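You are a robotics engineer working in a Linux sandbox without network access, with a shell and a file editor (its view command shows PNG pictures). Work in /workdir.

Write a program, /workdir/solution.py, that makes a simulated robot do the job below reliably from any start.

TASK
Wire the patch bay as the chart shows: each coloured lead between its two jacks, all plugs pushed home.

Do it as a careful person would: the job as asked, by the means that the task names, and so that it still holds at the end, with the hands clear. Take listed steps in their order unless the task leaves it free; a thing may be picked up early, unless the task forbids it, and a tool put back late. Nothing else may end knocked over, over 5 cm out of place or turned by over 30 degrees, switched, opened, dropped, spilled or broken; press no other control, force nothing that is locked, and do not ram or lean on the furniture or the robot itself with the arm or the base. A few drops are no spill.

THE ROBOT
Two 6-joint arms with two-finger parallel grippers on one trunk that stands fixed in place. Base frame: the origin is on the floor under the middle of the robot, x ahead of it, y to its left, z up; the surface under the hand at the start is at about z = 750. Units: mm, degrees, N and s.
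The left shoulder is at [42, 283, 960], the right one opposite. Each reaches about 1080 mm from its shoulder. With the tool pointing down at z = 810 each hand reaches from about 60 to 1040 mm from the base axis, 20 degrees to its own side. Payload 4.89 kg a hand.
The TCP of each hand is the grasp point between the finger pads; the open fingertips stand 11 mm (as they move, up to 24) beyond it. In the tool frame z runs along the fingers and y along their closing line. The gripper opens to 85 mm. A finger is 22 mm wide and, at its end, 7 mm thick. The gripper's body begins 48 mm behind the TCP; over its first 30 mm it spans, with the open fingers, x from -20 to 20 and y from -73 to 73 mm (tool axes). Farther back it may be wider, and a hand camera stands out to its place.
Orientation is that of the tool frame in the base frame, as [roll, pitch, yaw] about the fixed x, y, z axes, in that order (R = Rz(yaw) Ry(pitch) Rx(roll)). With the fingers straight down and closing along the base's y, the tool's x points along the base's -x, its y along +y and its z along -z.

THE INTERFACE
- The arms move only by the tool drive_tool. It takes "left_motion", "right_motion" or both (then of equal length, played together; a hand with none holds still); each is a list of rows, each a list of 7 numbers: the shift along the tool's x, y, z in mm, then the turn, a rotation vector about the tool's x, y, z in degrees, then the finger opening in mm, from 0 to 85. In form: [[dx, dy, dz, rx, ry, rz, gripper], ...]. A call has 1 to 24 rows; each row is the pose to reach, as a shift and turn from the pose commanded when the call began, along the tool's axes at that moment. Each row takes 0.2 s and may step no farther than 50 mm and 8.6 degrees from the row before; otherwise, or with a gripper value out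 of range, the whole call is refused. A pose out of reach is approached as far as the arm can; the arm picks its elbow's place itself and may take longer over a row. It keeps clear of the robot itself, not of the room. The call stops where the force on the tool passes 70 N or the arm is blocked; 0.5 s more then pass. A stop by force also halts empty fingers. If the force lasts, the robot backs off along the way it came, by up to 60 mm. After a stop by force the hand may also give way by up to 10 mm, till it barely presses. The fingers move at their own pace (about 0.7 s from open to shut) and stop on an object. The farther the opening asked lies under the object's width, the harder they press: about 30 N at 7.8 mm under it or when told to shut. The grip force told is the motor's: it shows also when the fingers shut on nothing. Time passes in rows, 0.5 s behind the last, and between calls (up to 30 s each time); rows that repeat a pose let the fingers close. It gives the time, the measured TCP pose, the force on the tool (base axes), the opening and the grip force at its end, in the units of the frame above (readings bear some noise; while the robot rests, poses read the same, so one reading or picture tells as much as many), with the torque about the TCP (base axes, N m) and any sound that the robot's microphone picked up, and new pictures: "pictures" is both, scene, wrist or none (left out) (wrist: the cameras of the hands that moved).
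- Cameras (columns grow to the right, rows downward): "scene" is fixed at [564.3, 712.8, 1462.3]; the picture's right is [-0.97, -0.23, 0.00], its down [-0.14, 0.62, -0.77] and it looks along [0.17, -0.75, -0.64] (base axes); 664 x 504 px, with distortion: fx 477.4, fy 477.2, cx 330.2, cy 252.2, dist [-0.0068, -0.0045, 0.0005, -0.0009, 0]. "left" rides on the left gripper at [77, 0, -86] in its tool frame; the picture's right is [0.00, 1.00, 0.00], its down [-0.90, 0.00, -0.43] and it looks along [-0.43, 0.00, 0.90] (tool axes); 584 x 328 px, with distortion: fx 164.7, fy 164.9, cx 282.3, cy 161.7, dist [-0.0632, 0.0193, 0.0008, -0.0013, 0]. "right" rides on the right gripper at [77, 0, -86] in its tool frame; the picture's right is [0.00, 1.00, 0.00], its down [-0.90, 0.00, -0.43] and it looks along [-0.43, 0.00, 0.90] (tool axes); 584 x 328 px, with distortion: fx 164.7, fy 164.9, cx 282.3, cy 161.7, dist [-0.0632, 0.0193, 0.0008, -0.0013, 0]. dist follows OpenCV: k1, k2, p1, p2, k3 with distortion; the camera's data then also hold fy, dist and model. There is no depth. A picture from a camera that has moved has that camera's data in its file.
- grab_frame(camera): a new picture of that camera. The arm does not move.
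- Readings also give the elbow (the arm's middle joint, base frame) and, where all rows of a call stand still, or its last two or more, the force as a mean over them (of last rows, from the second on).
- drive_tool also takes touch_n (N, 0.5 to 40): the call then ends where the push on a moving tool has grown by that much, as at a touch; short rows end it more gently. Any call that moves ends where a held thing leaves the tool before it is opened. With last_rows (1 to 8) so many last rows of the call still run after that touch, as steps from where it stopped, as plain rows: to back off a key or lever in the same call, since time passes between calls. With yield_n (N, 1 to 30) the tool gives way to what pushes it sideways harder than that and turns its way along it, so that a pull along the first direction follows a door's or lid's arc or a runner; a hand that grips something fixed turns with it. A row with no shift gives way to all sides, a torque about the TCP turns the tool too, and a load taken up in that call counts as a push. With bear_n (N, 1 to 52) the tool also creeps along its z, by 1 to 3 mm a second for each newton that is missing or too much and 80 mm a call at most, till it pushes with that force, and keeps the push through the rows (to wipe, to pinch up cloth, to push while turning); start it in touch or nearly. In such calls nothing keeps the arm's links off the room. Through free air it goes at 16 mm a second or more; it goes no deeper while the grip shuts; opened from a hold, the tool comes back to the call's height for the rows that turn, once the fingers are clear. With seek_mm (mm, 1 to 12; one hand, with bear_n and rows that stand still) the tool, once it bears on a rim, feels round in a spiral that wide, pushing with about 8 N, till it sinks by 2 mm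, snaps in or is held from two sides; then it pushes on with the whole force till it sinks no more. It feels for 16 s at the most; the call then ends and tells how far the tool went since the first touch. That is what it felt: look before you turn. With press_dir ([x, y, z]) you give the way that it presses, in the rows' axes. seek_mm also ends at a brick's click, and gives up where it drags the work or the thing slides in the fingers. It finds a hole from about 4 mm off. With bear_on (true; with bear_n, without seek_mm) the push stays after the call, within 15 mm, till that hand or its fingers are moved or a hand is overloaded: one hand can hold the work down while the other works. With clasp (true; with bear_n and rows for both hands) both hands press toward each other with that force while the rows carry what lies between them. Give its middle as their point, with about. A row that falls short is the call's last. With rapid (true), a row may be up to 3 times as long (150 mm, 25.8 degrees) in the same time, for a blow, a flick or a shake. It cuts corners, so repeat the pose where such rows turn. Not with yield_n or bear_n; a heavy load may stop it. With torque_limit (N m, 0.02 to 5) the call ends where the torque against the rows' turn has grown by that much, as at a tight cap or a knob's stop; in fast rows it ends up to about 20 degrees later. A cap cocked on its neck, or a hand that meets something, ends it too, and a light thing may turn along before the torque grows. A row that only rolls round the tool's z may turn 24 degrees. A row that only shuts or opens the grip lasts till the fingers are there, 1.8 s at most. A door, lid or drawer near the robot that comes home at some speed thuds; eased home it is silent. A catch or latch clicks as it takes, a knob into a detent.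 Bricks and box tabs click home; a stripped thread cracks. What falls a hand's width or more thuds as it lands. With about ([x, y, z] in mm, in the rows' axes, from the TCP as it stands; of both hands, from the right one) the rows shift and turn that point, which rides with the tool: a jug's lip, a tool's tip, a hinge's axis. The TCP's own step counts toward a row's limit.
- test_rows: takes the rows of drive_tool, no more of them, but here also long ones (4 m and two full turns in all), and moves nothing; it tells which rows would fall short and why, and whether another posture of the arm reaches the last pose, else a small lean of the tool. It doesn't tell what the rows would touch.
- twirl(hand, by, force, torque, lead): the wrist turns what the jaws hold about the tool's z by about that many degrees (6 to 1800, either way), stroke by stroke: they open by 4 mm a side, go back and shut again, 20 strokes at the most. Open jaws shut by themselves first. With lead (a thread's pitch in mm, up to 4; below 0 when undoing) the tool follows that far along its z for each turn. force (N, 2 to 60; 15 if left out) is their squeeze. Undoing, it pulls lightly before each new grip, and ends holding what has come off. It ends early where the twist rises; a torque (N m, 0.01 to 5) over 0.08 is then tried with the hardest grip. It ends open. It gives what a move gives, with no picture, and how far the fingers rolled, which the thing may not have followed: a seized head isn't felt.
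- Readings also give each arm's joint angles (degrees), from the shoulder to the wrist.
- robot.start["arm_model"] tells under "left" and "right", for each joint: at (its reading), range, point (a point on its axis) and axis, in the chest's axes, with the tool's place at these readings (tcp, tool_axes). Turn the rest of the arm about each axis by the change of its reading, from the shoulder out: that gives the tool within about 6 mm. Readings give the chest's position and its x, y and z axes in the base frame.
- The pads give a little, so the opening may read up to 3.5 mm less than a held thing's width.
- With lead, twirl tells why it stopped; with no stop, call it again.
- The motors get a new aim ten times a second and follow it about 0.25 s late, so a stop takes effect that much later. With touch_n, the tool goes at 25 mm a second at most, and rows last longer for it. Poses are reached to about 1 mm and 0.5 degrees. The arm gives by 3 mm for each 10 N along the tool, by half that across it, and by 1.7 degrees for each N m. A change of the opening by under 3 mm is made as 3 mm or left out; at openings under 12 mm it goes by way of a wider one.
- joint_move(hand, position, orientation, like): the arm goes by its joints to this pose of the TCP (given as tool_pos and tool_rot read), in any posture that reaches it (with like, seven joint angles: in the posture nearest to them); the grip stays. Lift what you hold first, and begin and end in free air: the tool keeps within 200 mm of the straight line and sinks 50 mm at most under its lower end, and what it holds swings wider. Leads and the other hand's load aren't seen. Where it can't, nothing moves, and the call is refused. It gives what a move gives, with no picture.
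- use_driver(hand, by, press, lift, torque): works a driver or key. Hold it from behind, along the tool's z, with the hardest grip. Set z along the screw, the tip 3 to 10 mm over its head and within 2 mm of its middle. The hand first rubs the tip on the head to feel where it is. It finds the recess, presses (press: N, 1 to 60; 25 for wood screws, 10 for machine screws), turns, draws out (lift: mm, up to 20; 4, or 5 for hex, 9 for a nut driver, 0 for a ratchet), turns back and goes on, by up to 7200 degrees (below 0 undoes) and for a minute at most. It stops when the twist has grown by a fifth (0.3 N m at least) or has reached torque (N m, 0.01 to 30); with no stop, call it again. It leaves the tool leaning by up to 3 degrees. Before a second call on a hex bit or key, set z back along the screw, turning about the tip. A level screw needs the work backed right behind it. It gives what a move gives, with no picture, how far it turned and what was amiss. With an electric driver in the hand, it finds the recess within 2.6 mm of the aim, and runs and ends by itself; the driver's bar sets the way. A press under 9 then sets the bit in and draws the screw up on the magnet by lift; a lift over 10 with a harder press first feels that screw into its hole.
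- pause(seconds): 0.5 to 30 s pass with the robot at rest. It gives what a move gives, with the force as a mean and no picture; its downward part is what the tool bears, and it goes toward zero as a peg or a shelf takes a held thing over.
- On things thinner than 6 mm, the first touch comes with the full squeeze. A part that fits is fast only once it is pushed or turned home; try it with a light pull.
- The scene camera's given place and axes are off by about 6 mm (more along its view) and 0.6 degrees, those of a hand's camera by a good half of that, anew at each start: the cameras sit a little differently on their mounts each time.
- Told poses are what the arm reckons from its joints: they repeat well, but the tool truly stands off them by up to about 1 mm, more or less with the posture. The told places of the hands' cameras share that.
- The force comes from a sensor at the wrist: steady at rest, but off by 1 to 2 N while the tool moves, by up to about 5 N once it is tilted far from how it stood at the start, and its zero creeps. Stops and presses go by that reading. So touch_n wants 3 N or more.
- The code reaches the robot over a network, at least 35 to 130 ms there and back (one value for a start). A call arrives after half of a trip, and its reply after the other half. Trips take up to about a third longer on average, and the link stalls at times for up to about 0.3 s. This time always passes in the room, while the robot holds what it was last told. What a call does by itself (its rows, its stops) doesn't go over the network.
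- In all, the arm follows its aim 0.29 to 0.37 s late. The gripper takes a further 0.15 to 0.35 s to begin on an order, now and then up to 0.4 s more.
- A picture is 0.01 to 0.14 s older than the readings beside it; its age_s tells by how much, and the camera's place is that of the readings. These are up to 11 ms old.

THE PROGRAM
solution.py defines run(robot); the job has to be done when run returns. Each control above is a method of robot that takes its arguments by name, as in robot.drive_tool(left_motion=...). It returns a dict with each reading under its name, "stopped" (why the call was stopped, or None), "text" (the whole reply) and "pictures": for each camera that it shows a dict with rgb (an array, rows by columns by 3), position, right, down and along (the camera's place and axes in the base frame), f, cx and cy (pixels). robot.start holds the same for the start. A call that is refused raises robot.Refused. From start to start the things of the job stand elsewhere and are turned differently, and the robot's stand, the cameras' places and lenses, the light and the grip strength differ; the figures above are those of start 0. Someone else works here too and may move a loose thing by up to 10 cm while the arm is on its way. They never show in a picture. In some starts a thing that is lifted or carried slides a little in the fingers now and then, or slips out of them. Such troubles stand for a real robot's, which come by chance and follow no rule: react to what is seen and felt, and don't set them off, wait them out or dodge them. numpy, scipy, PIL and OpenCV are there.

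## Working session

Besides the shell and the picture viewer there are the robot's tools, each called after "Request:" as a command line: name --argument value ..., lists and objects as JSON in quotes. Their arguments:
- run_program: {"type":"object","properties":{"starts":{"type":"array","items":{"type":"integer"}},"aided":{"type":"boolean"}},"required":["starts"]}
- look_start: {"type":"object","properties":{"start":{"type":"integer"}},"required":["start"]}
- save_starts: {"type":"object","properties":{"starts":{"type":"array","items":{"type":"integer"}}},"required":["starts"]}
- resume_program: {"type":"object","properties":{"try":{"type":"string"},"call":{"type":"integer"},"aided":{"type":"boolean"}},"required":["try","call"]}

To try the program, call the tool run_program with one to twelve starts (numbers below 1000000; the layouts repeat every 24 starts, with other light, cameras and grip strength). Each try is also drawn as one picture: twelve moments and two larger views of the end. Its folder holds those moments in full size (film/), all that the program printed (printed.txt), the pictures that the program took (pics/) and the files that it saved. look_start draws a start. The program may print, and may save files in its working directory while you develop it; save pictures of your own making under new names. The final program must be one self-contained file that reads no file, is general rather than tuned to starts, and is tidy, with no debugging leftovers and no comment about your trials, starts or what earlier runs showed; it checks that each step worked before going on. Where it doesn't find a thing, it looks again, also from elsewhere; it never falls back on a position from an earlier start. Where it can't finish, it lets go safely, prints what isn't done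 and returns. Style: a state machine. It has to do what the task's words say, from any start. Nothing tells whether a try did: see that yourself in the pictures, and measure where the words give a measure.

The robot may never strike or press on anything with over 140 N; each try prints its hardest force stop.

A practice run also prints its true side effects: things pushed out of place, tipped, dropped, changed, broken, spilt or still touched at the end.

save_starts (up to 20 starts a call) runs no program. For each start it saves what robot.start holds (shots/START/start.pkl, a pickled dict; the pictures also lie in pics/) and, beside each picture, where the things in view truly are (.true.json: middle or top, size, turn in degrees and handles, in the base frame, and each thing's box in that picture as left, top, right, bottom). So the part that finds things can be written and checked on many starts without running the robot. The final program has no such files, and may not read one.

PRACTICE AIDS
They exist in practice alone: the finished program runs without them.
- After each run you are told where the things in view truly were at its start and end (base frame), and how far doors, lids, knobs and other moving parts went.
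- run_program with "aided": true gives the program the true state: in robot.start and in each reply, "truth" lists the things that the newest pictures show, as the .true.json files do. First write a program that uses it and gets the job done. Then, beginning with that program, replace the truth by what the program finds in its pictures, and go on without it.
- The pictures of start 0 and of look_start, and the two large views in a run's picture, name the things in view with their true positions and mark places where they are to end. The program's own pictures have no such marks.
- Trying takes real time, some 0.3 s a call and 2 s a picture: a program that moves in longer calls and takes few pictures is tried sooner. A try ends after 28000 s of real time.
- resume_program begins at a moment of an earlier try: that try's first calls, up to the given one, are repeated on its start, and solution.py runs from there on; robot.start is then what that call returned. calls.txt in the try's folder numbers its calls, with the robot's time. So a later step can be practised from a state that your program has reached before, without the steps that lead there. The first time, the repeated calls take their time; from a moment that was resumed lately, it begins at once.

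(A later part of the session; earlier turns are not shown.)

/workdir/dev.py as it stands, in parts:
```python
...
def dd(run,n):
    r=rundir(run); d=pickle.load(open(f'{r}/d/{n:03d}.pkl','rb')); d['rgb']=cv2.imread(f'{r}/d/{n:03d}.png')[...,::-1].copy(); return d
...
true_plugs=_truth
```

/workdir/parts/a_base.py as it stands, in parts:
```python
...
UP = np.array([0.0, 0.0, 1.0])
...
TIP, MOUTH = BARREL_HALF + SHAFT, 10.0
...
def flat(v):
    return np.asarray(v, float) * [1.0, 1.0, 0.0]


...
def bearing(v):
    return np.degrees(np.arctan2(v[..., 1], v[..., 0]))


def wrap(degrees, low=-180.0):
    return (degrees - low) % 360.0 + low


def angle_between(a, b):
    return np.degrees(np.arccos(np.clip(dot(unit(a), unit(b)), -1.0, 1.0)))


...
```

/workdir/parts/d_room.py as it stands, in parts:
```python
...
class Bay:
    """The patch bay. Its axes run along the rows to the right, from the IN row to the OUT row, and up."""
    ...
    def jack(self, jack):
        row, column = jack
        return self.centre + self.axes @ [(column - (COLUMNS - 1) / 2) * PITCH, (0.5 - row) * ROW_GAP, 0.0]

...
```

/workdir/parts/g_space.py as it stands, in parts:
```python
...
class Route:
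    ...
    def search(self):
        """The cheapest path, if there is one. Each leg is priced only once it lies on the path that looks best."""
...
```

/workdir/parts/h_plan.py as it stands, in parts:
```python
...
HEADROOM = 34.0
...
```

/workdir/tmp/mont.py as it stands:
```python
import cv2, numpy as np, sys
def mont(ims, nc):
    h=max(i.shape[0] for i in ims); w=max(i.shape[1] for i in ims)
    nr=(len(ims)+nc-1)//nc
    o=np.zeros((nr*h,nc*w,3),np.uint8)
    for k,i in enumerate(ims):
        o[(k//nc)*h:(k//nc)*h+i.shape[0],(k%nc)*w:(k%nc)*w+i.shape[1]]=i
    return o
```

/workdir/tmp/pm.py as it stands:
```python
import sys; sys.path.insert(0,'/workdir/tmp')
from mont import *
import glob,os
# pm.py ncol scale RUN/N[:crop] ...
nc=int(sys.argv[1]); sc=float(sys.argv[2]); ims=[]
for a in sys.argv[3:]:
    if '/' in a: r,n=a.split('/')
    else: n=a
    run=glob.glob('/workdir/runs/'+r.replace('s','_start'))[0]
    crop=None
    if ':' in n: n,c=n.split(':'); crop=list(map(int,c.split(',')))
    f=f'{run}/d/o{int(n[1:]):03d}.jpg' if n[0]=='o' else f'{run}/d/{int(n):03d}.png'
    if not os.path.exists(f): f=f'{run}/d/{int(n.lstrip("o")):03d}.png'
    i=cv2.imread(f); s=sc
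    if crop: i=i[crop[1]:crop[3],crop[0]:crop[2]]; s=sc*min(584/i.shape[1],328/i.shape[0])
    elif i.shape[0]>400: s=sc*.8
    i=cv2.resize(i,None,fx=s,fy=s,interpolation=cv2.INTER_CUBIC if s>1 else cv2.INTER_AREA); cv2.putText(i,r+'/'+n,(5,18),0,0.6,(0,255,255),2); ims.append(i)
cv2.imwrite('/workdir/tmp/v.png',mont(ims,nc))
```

```bash
cd /workdir; cat > tmp/ls.py <<'E'
import sys,re,glob
run=sys.argv[1]; out={}
for f in sorted(glob.glob(f'/workdir/runs/{run}_start*/log.txt')):
    s=f.split('start')[1].split('/')[0].split('_')[0]; col=None; land=None; side=None
    for l in open(f):
        m=re.search(r'STATE (\w+) (\w+)',l)
        if m: col=m[2]
        p=re.search(r' p(\d+)\]',l); p=p and p[1]
        if ' side ' in l: side=re.search(r'side (-?\d+) \S+ \(.*\) (\S+) drop (\d+)',l).groups()
        if ' landing ' in l: land=(col,p,re.findall(r'\[([^\]]*)\]',l)[1].split(),side)
        if land and (' placed ' in l or ' rests ' in l) and land[0] in l:
            t=re.findall(r'\[([^\]]*)\]',l)
            a=[float(x) for x in land[2]][:2]
            if 'placed' in l:
                tip=[float(x) for x in t[2].split()]; r=f"err {tip[0]-a[0]:4.0f}{tip[1]-a[1]:4.0f} z{tip[2]:4.0f} "+l[l.index('tilt'):].split('fault')[0]
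            else: r='RESTS '+t[1]
            out.setdefault(col,[]).append(f"{s:>4} p{land[1]:<4} side {land[3][0]:>4} lean {land[3][1]:>6} aim {a[0]:4.0f}{a[1]:4.0f} {r}")
            land=None
for c,v in out.items(): print(c); print('\n'.join(v))
E
python3 tmp/ls.py 025
```

```text
red
 101 p25   side  -91 lean  -26.0 aim  -20 -40 err    2  -6 z  -1 tilt 10 cost 4 
 103 p25   side  -82 lean  -32.0 aim  -18 -41 err    3  -5 z  -1 tilt 15 cost 6 
 105 p25   side  -91 lean  -20.0 aim  -16 -42 err    3  -3 z  -2 tilt 9 cost 3 
 106 p25   side   77 lean  172.0 aim  -18 -47 err   -4  -3 z  -1 tilt 18 cost 19 
 107 p25   side  -79 lean  -28.0 aim  -13 -43 err   11   5 z  -1 tilt 22 cost 14 
 111 p25   side -121 lean    5.0 aim  -22 -45 err   -1  -6 z  -2 tilt 18 cost 17 
 113 p25   side  -79 lean  -39.0 aim  -21 -40 err    1  -1 z  -2 tilt 17 cost 7 
 115 p25   side  -73 lean  -43.0 aim  -20 -41 err    5  -6 z  -1 tilt 26 cost 13 
 117 p25   side  -94 lean  -15.0 aim  -15 -43 err    7  -1 z  -1 tilt 9 cost 3 
 118 p25   side  -94 lean  -17.0 aim  -16 -42 err    4   3 z  -2 tilt 8 cost 3 
  98 p25   side  -91 lean  -21.0 aim  -17 -42 err    0   0 z  -1 tilt 5 cost 3 
blue
 101 p46   side -112 lean  -16.0 aim  -40 -64 err   56 -76 z -50 tilt 42 cost 2 
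 103 p51   side -109 lean  -12.0 aim  -40 -64 err   -1  -1 z -10 tilt 2 cost 1 
 105 p46   side  -82 lean  -15.0 aim    0 -64 err   -0   0 z -10 tilt 4 cost 1 
 106 p60   side  -97 lean    2.0 aim    0 -64 err    2   0 z  -7 tilt 11 cost 2 
 107 p52   side -122 lean   -3.0 aim  -40 -64 err   13  -8 z   1 tilt 39 cost 1 
 111 p52   side -100 lean   -0.0 aim    0 -64 err   14  16 z  -0 tilt 35 cost 3 
 115 p52   side -130 lean    2.0 aim  -40 -64 err    0   1 z  -8 tilt 3 cost 1 
 117 p46   side  -97 lean   -0.0 aim    0 -64 err    7  -7 z  -1 tilt 28 cost 1 
 118 p46   side  -91 lean   -2.0 aim    0 -64 err   13 -24 z  -1 tilt 31 cost 1 
  98 p46   side  -97 lean  -11.0 aim  -17 -54 err   17 -10 z  -9 tilt 5 cost 1 
yellow
 101 p77   side -100 lean  -16.0 aim  -25 -51 err    9 -43 z   3 tilt 42 cost 1000 
 101 p89   side  -81 lean  -26.0 aim  -16 -55 err   -2 -11 z   1 tilt 22 cost 14 
 103 p82   side  -85 lean  -17.0 aim    0 -64 err    5   6 z  -0 tilt 33 cost 7 
 105 p77   side  -97 lean   -5.0 aim    0 -64 err   12 -11 z   2 tilt 37 cost 2 
 106 p91   side -103 lean    7.0 aim    0 -64 err    7   5 z  -1 tilt 17 cost 1 
 107 p91   side  -97 lean  -18.0 aim  -24 -52 err   11  -4 z  24 tilt 13 cost 30 
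 107 p109  side -102 lean  -18.0 aim  -30 -53 err   14   2 z  -1 tilt 19 cost 17 
 111 p89   side -127 lean   20.0 aim  -21 -67 err    1   8 z  -1 tilt 14 cost 1 
 117 p77   side  -94 lean   -0.0 aim    0 -64 err    7   9 z  -2 tilt 17 cost 1 
 118 p82   side  -88 lean   -7.0 aim    0 -64 err    8   7 z   1 tilt 28 cost 3 
  98 p72   side -115 lean  -11.0 aim  -37 -51 err   11 -19 z   1 tilt 15 cost 3 
green
 101 p113  side  -85 lean  -16.0 aim    0 -64 RESTS   0.   1. -10.
 103 p106  side  -85 lean  -17.0 aim    0 -64 err    9  -8 z  -2 tilt 38 cost 7 
 105 p101  side  -85 lean  -10.0 aim   -0 -64 err   11  19 z   1 tilt 29 cost 5 
 106 p115  side  -94 lean   -3.0 aim   -0 -64 err    2   6 z  -1 tilt 16 cost 1 
 107 p133  side  -88 lean  -18.0 aim  -16 -55 err    8   8 z  -2 tilt 15 cost 6 
 111 p113  side  -91 lean   -5.0 aim   -0 -64 err   21 -36 z   1 tilt 43 cost 2 
 115 p99   side  -88 lean  -13.0 aim   -0 -64 err   26 -37 z   2 tilt 49 cost 2 
 117 p101  side  -88 lean   -5.0 aim    0 -64 err   13  10 z  -1 tilt 27 cost 3 
 118 p106  side  -94 lean   -1.0 aim   -0 -64 err    4   8 z  -0 tilt 21 cost 2 
  98 p96   side  -91 lean  -11.0 aim   -0 -64 err    8  15 z  -1 tilt 30 cost 7 
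white
 101 p134  side  -94 lean  -16.0 aim  -20 -54 err   -3   5 z  -1 tilt 11 cost 11 
 103 p130  side  -97 lean  -12.0 aim  -18 -54 err   12   3 z  -2 tilt 16 cost 4 
 105 p125  side -100 lean   -5.0 aim  -15 -55 err    8   1 z  -2 tilt 20 cost 14 
 106 p139  side -115 lean    7.0 aim  -18 -57 err    7  11 z  -1 tilt 3 cost 1 
 107 p157  side  -97 lean  -18.0 aim  -25 -54 err   10   3 z  -0 tilt 20 cost 15 
 111 p137  side -109 lean   10.0 aim   -0 -64 err    3   9 z  -2 tilt 9 cost 1 
 117 p125  side  -92 lean   -1.0 aim    0 -64 err    4   2 z  -2 tilt 23 cost 1 
 118 p130  side  -97 lean   -2.0 aim   -0 -64 err   17   2 z  -1 tilt 26 cost 1 
  98 p150  side  -94 lean  -11.0 aim   -0 -64 err   12  -6 z   1 tilt 33 cost 3 
purple
 101 p184  side  -85 lean  -17.0 aim   -0 -64 err    4  -7 z  -2 tilt 34 cost 4 
 103 p149  side  -85 lean  -17.0 aim   -0 -64 err    0   0 z  -8 tilt 5 cost 1 
 105 p155  side  -82 lean  -15.0 aim    0 -64 err    7  11 z  -1 tilt 26 cost 2 
 106 p163  side  -91 lean   -8.0 aim    0 -64 err   -0  -1 z  -9 tilt 4 cost 1 
 107 p182  side  -88 lean  -19.0 aim  -16 -55 err    8  -6 z  -0 tilt 22 cost 1 
 111 p166  side  -82 lean  -15.0 aim   -0 -64 err    4  12 z  -2 tilt 22 cost 1 
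 117 p154  side  -94 lean   -0.0 aim    0 -64 err   -0   1 z -11 tilt 4 cost 1 
 118 p154  side  -85 lean  -17.0 aim   -0 -64 err   19 -25 z  -0 tilt 44 cost 2 
  98 p179  side  -91 lean  -11.0 aim    0 -64 err   20 -32 z   1 tilt 44 cost 2 
orange
 101 p216  side  -94 lean  -61.0 aim  -54 -25 err    7  -3 z   1 tilt 8 cost 107 
 101 p242  side  -82 lean  -46.0 aim  -35 -45 err    0 -11 z   3 tilt 31 cost 77 
 103 p194  side -112 lean  -12.0 aim  -40 -64 err   -4 -10 z  -1 tilt 26 cost 1 
 105 p199  side -109 lean  -50.0 aim  -53 -21 err    9   0 z  -2 tilt 10 cost 62 
 105 p244  side  -94 lean  -51.0 aim  -49 -36 err    0 -89 z -18 tilt 39 cost 2 
 106 p192  side -106 lean  -38.0 aim  -48 -35 err    8 -16 z  -1 tilt 18 cost 2 
 107 p214  side  -94 lean  -18.0 aim  -22 -55 err    6   4 z  -1 tilt 12 cost 1 
 111 p190  side  -88 lean  -40.0 aim  -36 -47 err   15  -6 z  -1 tilt 26 cost 2 
 117 p178  side  -85 lean  -50.0 aim  -40 -40 err   -6   0 z  -2 tilt 13 cost 29 
 117 p197  side  -52 lean  -60.0 aim  -22 -53 err  125   8 z -49 tilt 54 cost 1000 
 117 p211  side  -82 lean  -35.0 aim  -26 -51 err    7   8 z  -2 tilt 28 cost 2 
 118 p178  side  -85 lean  -47.0 aim  -38 -43 err   -3   6 z  -0 tilt 10 cost 5 
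  98 p219  side  -88 lean  -56.0 aim  -49 -36 err  -18  12 z   0 tilt 28 cost 6 
```

```bash
cd /workdir; grep -n "def hanging_plug" -A32 parts/e_leads.py; sed -n '/def _truth/,/def dump/p' devhead.py; tmp/lg2 025_start103 78 86 170 | head -50; grep -n "HEADROOM\|HANG_GAP\|HANG_DROP\|SWERVE" parts/*.py | grep "=" | head -5
```

```text
216:def hanging_plug(close, wide, colour, held):
217-    """The second plug of a lead that hangs from an upright one, or None. The wide view tells how far off the close one shows it."""
218-    way, gap, drop, tilt = (grid.reshape(-1, 1) for grid in np.mgrid[0:360:3.0, -15:16:2.5, -18:100:4.0, 0.0:0.3:0.2])
219-    gap = gap + 12.0 * ramp(drop, 5.0, 50.0)
220-    centres = held.centre + heading(way[:, 0]) * (HANG_GAP + gap) - UP * (HANG_DROP + drop)
221-    axes = unit(-UP - tilt * heading(way[:, 0]))
222-    likely = np.flatnonzero(close.sample(centres, close.layer(colour)).prod(-1) > 0.2)
223-    if len(likely) == 0:
224-        return None
225-    near, far = (plug_scores([view], colour, centres[likely], axes[likely], 3.0) for view in (close, wide))
226-    best = np.argmax(near + 0.7 * far - 0.03 * np.hypot(gap[likely, 0] / 10.0, drop[likely, 0] / 25.0))
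227-    plug = Plug(centres[likely[best]], axes[likely[best]], near[best])
228-    note("   hanging", (plug.centre - held.centre).round(), tilt[likely[best]].round(1), round(near[best], 2), round(far[best], 2), against(plug, close, colour))  #D
229-    return plug if plug.score > 0.5 else None
230-
231-
232-def stands(plug, bay):
233-    """Whether a plug stands on its tip on the panel, or in a jack's mouth."""
234-    return angle_between(plug.axis, -UP) < 50.0 and bay.box().distance(plug.at(TIP)) < 10.0
235-
236-
237-def rests_in(plug, bay, jack):
238-    """Whether a plug has sunk into a jack's mouth."""
239-    offset = plug.at(TIP) - bay.jack(jack)
240-    return np.linalg.norm(flat(offset)) < 4.0 and offset[2] < -0.5 * MOUTH and angle_between(plug.axis, -UP) < 12.0
241-
242-
243-def absence(views, colour, plug, slack):
244-    """How clearly the views show that a plug is not within the slack of its place, from 0 to 1."""
245-    shifts = slack * np.mgrid[-1:1.1:0.25, -1:1.1:0.25, -0.5:0.6:0.5].reshape(3, -1).T
246-    barrels = plug.at(np.array([-12.0, -4.0, 4.0, 12.0])) + shifts[:, None]
247-    own, known = np.moveaxis([view.sample(barrels, view.layer(colour)) for view in views], -1, 0)
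248-    return ((1 - own) * known).mean((0, 2)).min()
def _truth(truth, col):
    out = []
    for t in truth or []:
        if t["name"] == col + " plug":
            y = np.radians(t["yaw"]); ti = np.radians(t["tilt"])
            a = np.array([np.sin(y) * np.sin(ti), -np.cos(y) * np.sin(ti), -np.cos(ti)])
            out.append((np.array(t["centre"]) - 9 * a, a))
    return out
def against(p, view, colour):
    truth = _truth(getattr(view, "truth", None), colour)
    if not truth: return "-"
    c, a = min(truth, key=lambda q: np.linalg.norm(q[0] - p.centre)); d = p.centre - c; al = d @ a
    return f"TRUE along {al:.1f} off {(d - al * a).round(1)} ang {angle_between(a, p.axis):.1f}"
def dump(view, reply, arm, space):
 | p78 last look [0.1 0.1 0. ] 0.5 0.93 1.0 | TRUE along 1.2 off [-0.9 0.5 0. ] ang 0.2 | p78 width 13.9 39.9 [ 0.1 -0.3 -0. ] [ 0.2 0.6 -0.9]
c357 p78 bring_first yellow | p80 side -85 0.7 (0, 2) -17.0 drop 50
c364 p80 land_second yellow | p82 landing [ 0. -64. 0.] shift [ 4. 12. 5.] | p84 peck 0.0 275 5.7 | p84 <snap'] | p85 tare right [ 1.8 -0.1 -0.3] 33
c411 p86 stow_second yellow
parts/e_leads.py:6:HANG_GAP, HANG_DROP = 45.0, 56.0
parts/e_leads.py:220:    centres = held.centre + heading(way[:, 0]) * (HANG_GAP + gap) - UP * (HANG_DROP + drop)
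parts/h_plan.py:12:HEADROOM = 34.0
parts/h_plan.py:13:SWERVE = -10.0
parts/h_plan.py:14:HOVER = HANG_DROP + HEADROOM
```

```bash
cd /workdir; cat > tmp/h5.py <<'E'
from dev import *
import re,dev
dev.note=lambda *a:None
run=sys.argv[1]
for f in sorted(glob.glob(f'/workdir/runs/{run}_start*/log.txt')):
    r=f.split('/')[-2]; col=None; last=None
    for l in open(f):
        m=re.search(r'STATE (\w+) (\w+)',l)
        if m: col=m[2]
        if ' hanging ' in l and 'SETBACK' not in l: last=l
        if ' side ' in l: jack=eval(re.search(r'\(.*\)',l)[0]); lean=float(l.split(')')[1].split()[0])
        if ' landing ' in l and col in('blue','yellow','green','white'):
            p=int(re.search(r' p(\d+)\]',l)[1]); aim=np.array([float(x) for x in re.findall(r'\[([^\]]*)\]',l)[1].split()]); sh=np.array([float(x) for x in re.findall(r'\[([^\]]*)\]',l)[2].split()])
            out=[]
            for n in (p-1,p+1,p+2,p+3):
                d=dd(r,n); bay=Bay(*d['bay']); ps=sorted(true_plugs(d['truth'],col),key=lambda q:-np.linalg.norm(q[0]-d['arms'][d['cam']][0]) ) if d['cam']!='scene' else []
                if not ps: out.append('-'); continue
                c,a=ps[0]; tip=(c+TIP*a-bay.jack(jack))@bay.axes-aim
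                if n==p-1: tip=tip+sh-[0,0,HEADROOM]
                ax=a@bay.axes
                out.append(f"({tip[0]:4.0f}{tip[1]:4.0f}{tip[2]:4.0f} |{np.degrees(ax[0]):4.0f}{np.degrees(ax[1]):4.0f})")
            print(r[9:],col[:4],p,lean,' '.join(out))
E
./py tmp/h5.py 025
```

```text
101 blue 46 -16.0 (   6   0  -3 |  11   4) (  21   6   0 |  17   7) (  22  13   1 |  23  10) (  63 -46 -51 |  34  17)
101 yell 77 -16.0 (   3  -5  -0 |   8   9) (   8   3  31 |   8   9) (   8   3  31 |   8   9) (  21  -5   1 |  31  20)
101 yell 89 -26.0 (  -5  -2  -8 |   6   9) (  -5  -4  -0 |   6   8) (  -2   3   0 |   5   8) (   1  13  -0 |  10  15)
101 gree 113 -16.0 (   3  -5   2 |   5   9) (   2   1  -5 |   6  10) (   0   4  -9 |   2   5) (   1   4  -9 |   2   5)
101 whit 134 -16.0 (  -3   5  -4 |   7   8) (  -4   7  -0 |   7   8) (  -3  10   0 |   3   4) (  -1  16  -0 |   7   8)
103 blue 51 -12.0 (  -5  -3  -5 |   6  10) (  -6  -3  -0 |   6  10) (   0   0  -9 |   1   1) (   3   1  -9 |   1   2)
103 yell 82 -17.0 (   4   7   1 |   6   9) (   3  10  -0 |   6  10) (   0  20   0 |   8  13) (  -1  31   0 |  17  24)
103 gree 106 -17.0 (   3   7  -1 |   6   9) (   6   2  -0 |   7  10) (   6  14   0 |  12  17) (  10  22   1 |  27  25)
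103 whit 130 -12.0 (   9  -1   8 |   5  10) (   9   2  -0 |   5  10) (   8   9   0 |   3   6) (   7  16   0 |   6  12)
105 blue 46 -15.0 (   4  -2   1 |   5  10) (   3   3  -0 |   5  11) (   1   2  -9 |   0   1) (   2   6  -9 |   1   5)
105 yell 77 -5.0 (   7   1   2 |   5  12) (   7  -2  -0 |   4  11) (   3  12   0 |   6  18) (   6  22   1 |  17  26)
105 gree 101 -10.0 (   5  -1  -3 |   4   9) (  12  21  -0 |   7  16) (   6  27   0 |   6  14) (   1  65 -30 |   0   0)
105 whit 125 -5.0 (   3  -1  -3 |   6   9) (   4  -2  -0 |   6   9) (   5   5  -0 |   6   9) (   7  18  -0 |  17  15)
106 blue 60 2.0 (  10   3   1 |  12   8) (  -0   1  -6 |   8   6) (  -0   1  -6 |   8   6) (  -1   2  -6 |   8   6)
106 yell 91 7.0 (   7   4   5 |   3  10) (   4   7  -0 |   3  10) (   2  13  -0 |   3  10) (  -1  20   1 |   5  16)
106 gree 115 -3.0 (   2   8   1 |   4  10) (   0   6  -0 |   4   9) (  -0  13   1 |   3   9) (  -2  21  -0 |   6  16)
106 whit 139 7.0 (   7   9   4 |   4  11) (   6  10  -0 |   4  11) (   6  11   0 |   2   6) (   9   9   0 |   0   1)
107 blue 52 -3.0 (  10   3   1 |  12   4) (  11  -1   0 |  14   5) (  12   6   1 |  24   8) (  13  13   0 |  33  10)
107 yell 91 -18.0 (   9   7   3 |  11   7) (   9   1  25 |  11   7) (   8   1  25 |  10   8) (  24  53 -30 |   0   0)
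107 yell 109 -18.0 (   8   8   5 |   8   9) (  12   6  -0 |   8   9) (  12  10   0 |   5   6) (  11  18   0 |  13  14)
107 gree 133 -18.0 (   6  10   2 |   5   9) (   6  10  -0 |   5  10) (   6  13   0 |   3   6) (  16  56 -30 |   0   0)
107 whit 157 -18.0 (   6   7   2 |   8   8) (   7   6  -0 |   7   7) (   7  11   0 |   6   6) (   8  22   0 |  14  14)
111 blue 52 -0.0 (   8   9   5 |   6  10) (  12  20   0 |   7  14) (   7  26   0 |   9  17) (   4  34   1 |  18  28)
111 yell 89 20.0 (   3   8   2 |   5  10) (   1  12  -0 |   6  11) (   7  10  -0 |   5  10) (  12  11   0 |   6  13)
111 gree 113 -5.0 (   3  -1  -2 |   4  10) (   3   0  -0 |   4  10) (   1  12  -0 |   4  12) (  21   6   1 |  24  31)
111 whit 137 10.0 (  -3   8  -0 |   2  10) (  -4  -5   0 |   1   5) (  -3   3   0 |   1   7) (  -0  12  -0 |   2  10)
115 blue 52 2.0 (   3   1  -3 |  12   5) (   1   4  -5 |  10   5) (   0   0  -9 |   1   1) (   0   1  -9 |   1   1)
115 gree 99 -13.0 (   3  -4  -0 |   5   9) (   3  11   0 |   7  13) (  -0  21   0 |   7  12) (  32  -2   1 |  38  23)
117 blue 46 -0.0 (  -1  -5  -3 |   4   9) (   4  -3  -0 |   4  11) (   2   7   0 |   4  13) (   1  18   0 |  14  23)
117 yell 77 -0.0 (   3   8   4 |   2  11) (   3  10  -0 |   2  12) (   1  16   0 |   2   8) (  -3  21   0 |   3  15)
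117 gree 101 -5.0 (   3  -2   2 |   4  10) (  10  12   1 |   6  16) (   7  19   0 |   4  13) (   4  31   1 |  11  26)
117 whit 125 -1.0 (   3   5   6 |   5  10) (   5   4  -0 |   5  10) (   2  14   0 |   7  13) (  -0  25   1 |  12  22)
118 blue 46 -2.0 (   4  -4  -0 |   2  11) (   4  -1  -0 |   2  11) (   3  10  -0 |   2  11) (   9  10   1 |  12  29)
118 yell 82 -7.0 (   5  -1   2 |   4  11) (   6  10   0 |   6  15) (   2  16  -0 |   5  12) (  -2  25   0 |  10  24)
118 gree 106 -1.0 (   4   8   5 |   4  10) (   3  10  -0 |   4  11) (   1  17  -0 |   4  10) (  -2  26   0 |   7  19)
118 whit 130 -2.0 (  12  -0   8 |   3  10) (  14   1  -0 |   3  10) (  11  13   0 |   4  13) (   7  23   0 |   7  23)
98 blue 46 -11.0 (   4  -6   5 |   5   9) (  11  -7  -0 |   6  10) (  15  -8  -7 |   4   8) (  15  -5  -8 |   2   6)
98 yell 72 -11.0 (   3  -5   4 |   5   9) (  10 -10   4 |   4   9) (  11 -10   2 |   3   6) (  18  -2  -0 |   5  12)
98 gree 96 -11.0 (   4  -4  -0 |   6   9) (   2  -2  -0 |   6   9) (   6  25  -0 |  10  14) (   3  36   0 |  21  24)
98 whit 150 -11.0 (  14  -2   5 |   8  11) (   9  -4  -0 |   7  11) (   4  10   0 |  13  19) (   3  18   1 |  17  25)
```

```bash
cd /workdir; grep -n " hanging \[\| side " runs/025_start98*/log.txt | sed -n 13,24p | cut -c1-170; python3 tmp/pm.py 4 0.6 025s105/176 177 178 179 025s98/117 118 119 120; sed -n '/^class Options/,/^class Places/p' parts/h_plan.py
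```

```text
582:[1341.7 c601 p118]    hanging [-43. -12. -54.] [0.2] 0.6 0.75 TRUE along -0.5 off [ 3.4 -6.5  1. ] ang 6.3
583:[1341.7 c601 p118]    side -85 0.7 (0, 4) -16.0 drop 54
588:[1347.1 c605 p120]    hanging [-53.  43. -94.] [0.] 0.68 0.68 TRUE along 32.5 off [-15.7  44.6  -6.9] ang 12.0
614:[1456.2 c637 p128]    hanging [-43. -14. -62.] [0.2] 0.69 0.77 TRUE along 1.0 off [ 3.6 -3.6  0.9] ang 6.6
615:[1456.2 c637 p128]    side -82 0.7 (0, 4) -16.0 drop 62
620:[1461.6 c641 p130]    hanging [ -56.   41. -110.] [0.] 0.68 0.63 TRUE along 41.2 off [-18.7  46.6  -7.3] ang 12.0
646:[1577.5 c673 p138]    hanging [-44. -14. -66.] [0.2] 0.61 0.76 TRUE along -1.4 off [ 4.4 -5.7  1.1] ang 6.7
647:[1577.5 c673 p138]    side -82 0.7 (0, 4) -16.0 drop 66
652:[1583.1 c677 p140]    hanging [ -56.   41. -118.] [0.] 0.65 0.66 TRUE along 42.2 off [-19.3  47.6  -8.2] ang 13.0
678:[1695.4 c711 p148]    hanging [-44.  -5. -66.] [0.2] 0.57 0.81 TRUE along -1.0 off [ 4.2 -7.2  1.6] ang 6.5
679:[1695.4 c711 p148]    side -94 2.5 (0, 4) -11.0 drop 66
684:[1700.8 c715 p150]    hanging [-45.  10. -74.] [0.2] 0.8 0.34 TRUE along 4.0 off [ 0.6 10.5 -0.9] ang 3.7
class Options:
    """What it costs to seat a lead's first plug, by arm, slant, the hand's lean and where the second plug comes to stand.

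    The hand leans to the right, over the empty part of the bay, and the second plug stands in front, if possible toward `landing`."""

    def __init__(self, space, colour, jack, landing, tried):
        bay, clutter = space.bay, space.clutter(colour)
        again = sum(1.5 * ramp(np.abs(wrap(LEANS - lean)), 15.0, 0.0) for lean in tried)
        self.seating = {(arm, slant): again + seating_cost(space, arm, Hold(slant, 6.0), bay.bottom(jack), clutter, [SHAFT, 75.0, SHAFT + HOVER])
                        for arm in space.arms for slant in SLANTS}
        spots = bay.jack(jack) + HANG_GAP * heading(LEANS)
        column = spots[:, None] + UP * np.arange(20.0, 150.0, 15.0)[:, None]
        crowded = 10.0 * ramp(clutter.distance(column, 40.0).min(1), 28.0, 8.0)
        off_panel = 12.0 * ramp(bay.box().distance(spots - UP * BAY_HEIGHT / 2), -15.0, 0.0)
        astray = wrap(LEANS - bay.yaw - landing)
        self.landing = crowded + off_panel + (astray / 15.0) ** 2 + 5.0 * ramp(astray, -8.0, -28.0)

    def best(self, arm, slant, side):
        """(cost, lean) with the second plug standing `side` degrees round from the way the hand leans."""
        leans = np.arange(0.0, 360.0, 5.0)
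        costs = (np.interp(leans, LEANS, self.seating[arm, slant], period=360.0)
                 + np.interp(leans + side, LEANS, self.landing, period=360.0))
        return costs.min(), leans[np.argmin(costs)]

    def least(self):
        return min(self.best(arm, slant, -90.0)[0] + SLANTS[slant] for arm, slant in self.seating)


# ------------------------------------------------------------ laying a lead down

def laid_out(bends, ways):
    """Points along leads at rest, with their bends at the given places and their tips pointing the given ways."""
    along = np.r_[0.0, np.repeat(np.linspace(20.0, LEG + TIP, 8), 2)][:, None]
    across = np.r_[0.0, np.tile([-LEG_GAP / 2, LEG_GAP / 2], 8)][:, None]
    return bends[..., None, :] + along * ways[..., None, :] + across * np.cross(UP, ways)[..., None, :]


class Places:
```

View /workdir/tmp/v.png

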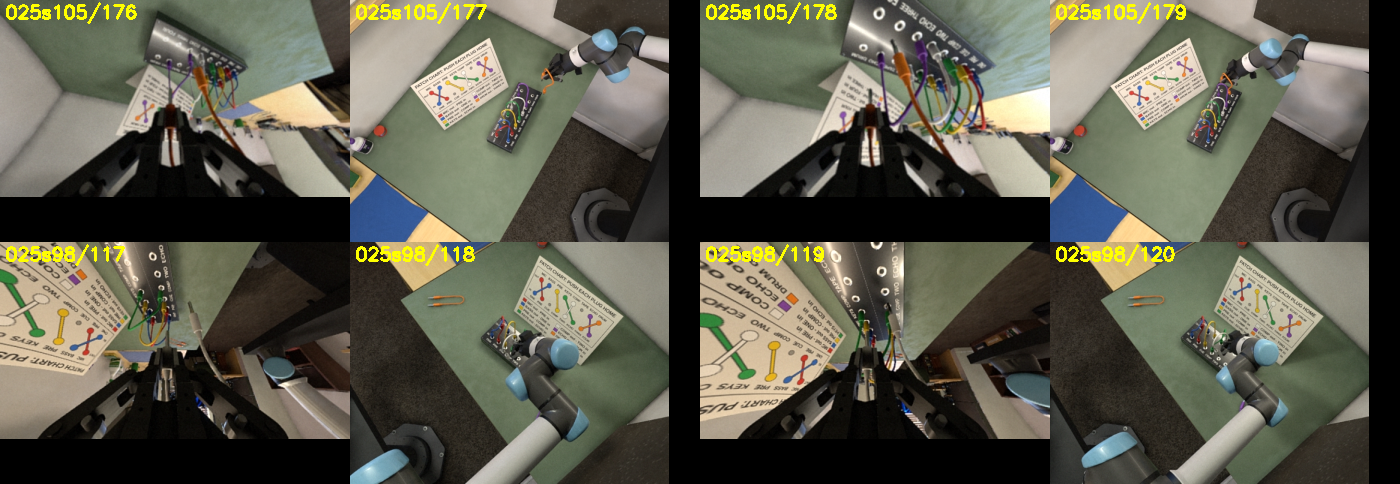

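```bash
cd /workdir; cat > tmp/h6.py <<'E'
from dev import *
import re,dev
dev.note=lambda *a:None
def cases(run):
  for f in sorted(glob.glob(f'/workdir/runs/{run}_start*/log.txt')):
    r=f.split('/')[-2]; col=None
    for l in open(f):
        m=re.search(r'STATE (\w+) (\w+)',l)
        if m: col=m[2]; state=m[1]
        if ' hanging [' in l: yield r,col,int(re.search(r' p(\d+)\]',l)[1]),state
if __name__=='__main__':
  out=[]
  for r,col,p,state in cases('025'):
    d=dd(r,p-1); P,R,_=d['arms'][d['cam']]
    ps=sorted(true_plugs(d['truth'],col),key=lambda q:np.linalg.norm(q[0]-P))
    if len(ps)<2: continue
    (ca,aa),(cb,ab)=ps; v=cb-ca
    lean=bearing(-flat(R[:,2]))
    out.append((wrap(bearing(v)-lean),np.linalg.norm(flat(v)),-v[2],angle_between(ab,-UP),wrap(bearing(ab)-bearing(-v)),angle_between(aa,-UP)))
    if state=='bring_first': print(r[9:],col[:4],p,np.round(out[-1]).astype(int))
E
./py tmp/h6.py | sort -k2,2 | column -c 200; grep -n "def plug_scores" -A22 parts/e_leads.py; grep -n "class Hold" -A24 parts/h_plan.py
```

```text
135:def plug_scores(views, colour, centres, axes, reach=0.0, low=False):
136-    fits, seen = np.mean([outline_fit(view, colour, centres, axes, reach, low) for view in views], axis=0)
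137-    return fits / (0.4 + 0.6 * seen)
138-
139-
140-def refine_plug(views, colour, plug, lying=False, spread=3.0, rounds=11, bay=None):
141-    """Moves the plug to where it fits the views best; a lying plug stays flat on the table, and no tip sinks into a given bay."""
142-    chance = np.random.default_rng(0)
143-    free = np.array([1.0, 1.0, 0.0 if lying else 1.0])
144-    centre, axis = plug.centre, unit(plug.axis * free)
145-    if lying:
146-        centre = flat(centre) + UP * LYING_Z
147-    for k in range(rounds):
148-        size = spread * (0.12 / spread) ** (k / (rounds - 1))
149-        centres = centre + chance.normal(size=(120, 3)) * size * free
150-        axes = unit(axis + chance.normal(size=(120, 3)) * size / 14 * free)
151-        sunk = bay.sunk(centres + TIP * axes) if bay else 0.0
152-        best = np.argsort(plug_scores(views, colour, centres, axes, size, lying) - 0.03 * sunk)[-12:]
153-        centre, axis = centres[best].mean(0), unit(axes[best].mean(0))
154-    return Plug(centre, axis, plug_scores(views, colour, centre[None], axis[None], low=lying)[0])
155-
156-
157-def stoutness(view, colour, spots, low):
33:class Hold:
34-    """How a plug sits in the hand, which pinches it so far behind the barrel's middle."""
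35-
36-    def __init__(self, slant, depth, behind=0.0):
37-        p, R = grasp_pose(behind * UP, -UP, heading(0.0), slant, depth)
38-        self.centre, self.axis = -R.T @ p, -R.T @ UP
39-
40-    @property
41-    def tip(self):
42-        return self.centre + TIP * self.axis
43-
44-    def plug(self, arm):
45-        return Plug(arm.p + arm.R @ self.centre, arm.R @ self.axis)
46-
47-    def upright(self, tips, leans):
48-        """Poses that hold the plug upright with its tip at the given places, the hand leaning the given ways."""
49-        R = frame(-UP, heading(leans)) @ frame(self.axis, [1.0, 0.0, 0.0]).T
50-        return tips - R @ self.tip, R
51-
52-
53-@dataclasses.dataclass
54-class Grasp:
55-    """One way to pinch a plug or, where there is no plug, a cord.
56-
57-    `rest` points to the rest of the lead; `drop` tells how far the other plug hangs below this one when it is upright."""bash: column: command not found
```

```bash
cd /workdir; ./py tmp/h6.py | sort -k2,2 | paste - - | cut -c1-160
```

```text
101 blue 44 [-105   56   87   12  -37    2]	103 blue 49 [-104   54   69   11   -5    1]
105 blue 44 [-74  43  52  11 -26   1]	106 blue 50 [-120   64  105   14  -54    2]
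106 blue 58 [-88  58 112  13 -59   6]	107 blue 50 [-113   61   95   13  -46    1]
111 blue 50 [-91  50  63  12 -30   0]	115 blue 50 [-114   60   90   13  -43    1]
117 blue 44 [-85  50  61  11 -26   1]	118 blue 44 [-81  44  54  12 -20   3]
98 blue 44 [-87  48  59  11 -21   1]	101 gree 111 [-78  46  56  11 -26   1]
103 gree 104 [-78  46  59  11 -29   1]	105 gree 99 [-78  45  56  11 -27   1]
106 gree 113 [-82  46  58  11 -26   1]	107 gree 131 [-81  46  57  11 -25   1]
111 gree 111 [-79  45  57  11 -26   1]	115 gree 97 [-80  46  57  11 -27   1]
117 gree 99 [-77  45  57  11 -28   0]	118 gree 104 [-81  49  57  10 -27   1]
98 gree 94 [-84  45  55  11 -26   1]	101 red 23 [-75  39  45  11 -22   4]
103 red 23 [-68  43  48  11 -27   1]	105 red 23 [-84  43  50  11 -19   5]
106 red 23 [ 89  48  55   8 163   1]	107 red 23 [-71  45  52  10 -27   0]
111 red 23 [-106   46   54   10    2    0]	113 red 23 [-72  42  50  10 -27   2]
115 red 23 [-75  43  51  10 -26   1]	117 red 23 [-80  41  48  11 -20   4]
118 red 23 [-85  41  48  11 -16   6]	98 red 23 [-74  44  51  10 -26   1]
101 whit 132 [-87  45  56  11 -29   1]	103 whit 128 [-78  46  56  11 -26   1]
105 whit 123 [-95  45  56  11 -24   4]	106 whit 137 [-100   47   57   12  -16    7]
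107 whit 155 [-88  47  58  10 -31   0]	111 whit 135 [-95  48  66  10 -20   1]
117 whit 123 [-89  45  57  11 -29   1]	118 whit 128 [-77  47  57  11 -29   1]
98 whit 118 [-82  47  57  11 -26   1]	98 whit 128 [-77  48  64  12 -28   1]
98 whit 138 [-80  49  70  11 -27   1]	98 whit 148 [-92  47  70  13 -22   5]
101 yell 75 [-93  44  54  11 -24   3]	101 yell 87 [-73  46  54  11 -27   1]
103 yell 80 [-79  45  56  11 -27   1]	105 yell 75 [-92  44  54  12 -15   4]
106 yell 89 [-93  48  58  11 -22   3]	107 yell 107 [-84  47  59  12 -31   0]
107 yell 89 [-102   46   58   11  -30    1]	111 yell 87 [-112   55   89   11  -24    1]
117 yell 75 [-79  45  56  11 -24   1]	118 yell 80 [-80  48  64  11 -25   1]
98 yell 70 [-105   53   67    9   -6    1]	
```

```bash
cd /workdir; cat > tmp/h7.py <<'E'
from h6 import *
for run in ('018','019','021','024'):
  for r,col,p,state in cases(run):
    if state!='bring_first' or col in ('purple','orange'): continue
    d=dd(r,p)
    if d['cam']=='scene': continue
    P,R,_=d['arms'][d['cam']]
    ps=sorted(true_plugs(d['truth'],col),key=lambda q:np.linalg.norm(q[0]-P))
    if len(ps)<2: continue
    (ca,aa),(cb,ab)=ps; v=cb-ca
    lean=bearing(-flat(R[:,2]))
    o=(wrap(bearing(v)-lean),np.linalg.norm(flat(v)),-v[2],angle_between(ab,-UP),wrap(bearing(ab)-bearing(-v)),angle_between(aa,-UP))
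    if o[0]>0 or o[2]>72: print(r,col[:4],p,np.round(o).astype(int))
E
./py tmp/h7.py | sort -k5,5 | paste - - | cut -c1-160
```

```text
024_start74 gree 112 [-105   52  115   14  -53    1]	024_start59 yell 82 [-103   53   73   13  -27    1]
024_start78 blue 51 [-105   53   72   10   -1    1]	024_start59 blue 46 [-102   54   75   12  -30    2]
019_start30 blue 44 [-102   55   81   10   -3    1]	019_start39 yell 57 [-108   55   78   10  -18    1]
021_start39 yell 67 [-110   55   96   11  -25    0]	021_start39 yell 77 [-110   55   97   11  -25    0]
021_start54 blue 54 [-103   55   86   10   -5    1]	021_start54 blue 64 [-102   55   93   11   -6    0]
021_start55 blue 57 [-109   55   73   10   -1    1]	018_start7 blue 60 [-109   56   73   11   -5    1]
019_start41 yell 61 [-102   56   78   12  -37    1]	021_start41 blue 49 [-114   56  104   13  -46    0]
021_start50 gree 92 [-130   56  131   15  -73    1]	021_start39 yell 57 [-111   57   84   10  -21    1]
024_start69 blue 46 [-101   57   78   12  -36    1]	019_start45 blue 39 [-103   58   83   12  -40    1]
024_start74 gree 103 [-108   58   98   13  -44    0]	018_start20 yell 52 [-115   59   87   10   -5    0]
024_start63 yell 71 [-112   59   86   10  -24    1]	024_start77 blue 46 [-117   59   97   13  -46    1]
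018_start5 blue 39 [-110   60   91   12  -42    4]	021_start50 gree 80 [-114   60   92   13  -45    1]
024_start77 yell 105 [-128   60  126   18  -71    0]	018_start19 blue 39 [-109   61   92   12  -43    1]
019_start35 blue 39 [-116   61  104   13  -49    1]	019_start34 blue 39 [-117   62   98   13  -46    1]
019_start41 blue 39 [-122   62  101   14  -48    1]	021_start41 blue 39 [-116   62   95   13  -43    3]
024_start58 blue 40 [-119   63  103   13  -52    1]	024_start68 yell 66 [-108   63   80    7   -4    1]
021_start35 blue 39 [-123   64  104   14  -54    1]	024_start67 blue 46 [-125   64  112   14  -58    1]
024_start65 blue 46 [-128   65  117   14  -59    1]	024_start77 yell 89 [-134   66  119   15  -68    1]
019_start45 yell 62 [-151   75  133   18 -105    1]	021_start35 red 240 [122  29 118  13 -50   1]
024_start74 gree 130 [-93  48 133  14 -61   0]	018_start5 yell 57 [-93  52  72  11 -35   1]
021_start55 yell 85 [-99  52  74  12 -34   1]	021_start55 yell 95 [-67  53  80  12 -36   1]
024_start74 gree 121 [-91  53 116  14 -53   0]	024_start79 yell 97 [-76  53  90  13 -38   0]
021_start55 yell 105 [-67  54  84  12 -37   0]	024_start59 yell 100 [-72  54  89  13 -32   1]
024_start59 yell 109 [-65  54  91  13 -30   1]	024_start59 yell 91 [-78  54  86  13 -30   0]
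024_start79 yell 106 [-76  54  92  13 -38   0]	024_start79 yell 79 [-97  54  74  12 -35   0]
024_start59 blue 53 [-88  55  82  12 -33   1]	024_start79 yell 88 [-75  55  87  13 -39   0]
021_start55 blue 67 [-79  56  86  11  -4   0]	024_start77 blue 55 [-71  59 105  13 -49   1]
024_start77 yell 115 [-97  60 127  18 -71   1]	021_start51 red 26 [ 80  48  56   8 166   1]
021_start35 red 215 [ 82  25 122  13 -55   0]	019_start34 red 21 [ 84  48  56   8 165   0]
021_start51 red 35 [ 84  47  55   8 165   1]	021_start51 red 17 [ 86  48  57   8 164   0]
024_start58 red 22 [ 86  49  56   8 165   1]	024_start75 red 25 [ 87  46  56   8 163   1]
018_start4 red 21 [ 88  47  55   8 164   1]	021_start52 red 33 [ 88  47  56   8 164   1]
018_start3 red 27 [ 96  48  56   8 158   4]	
```

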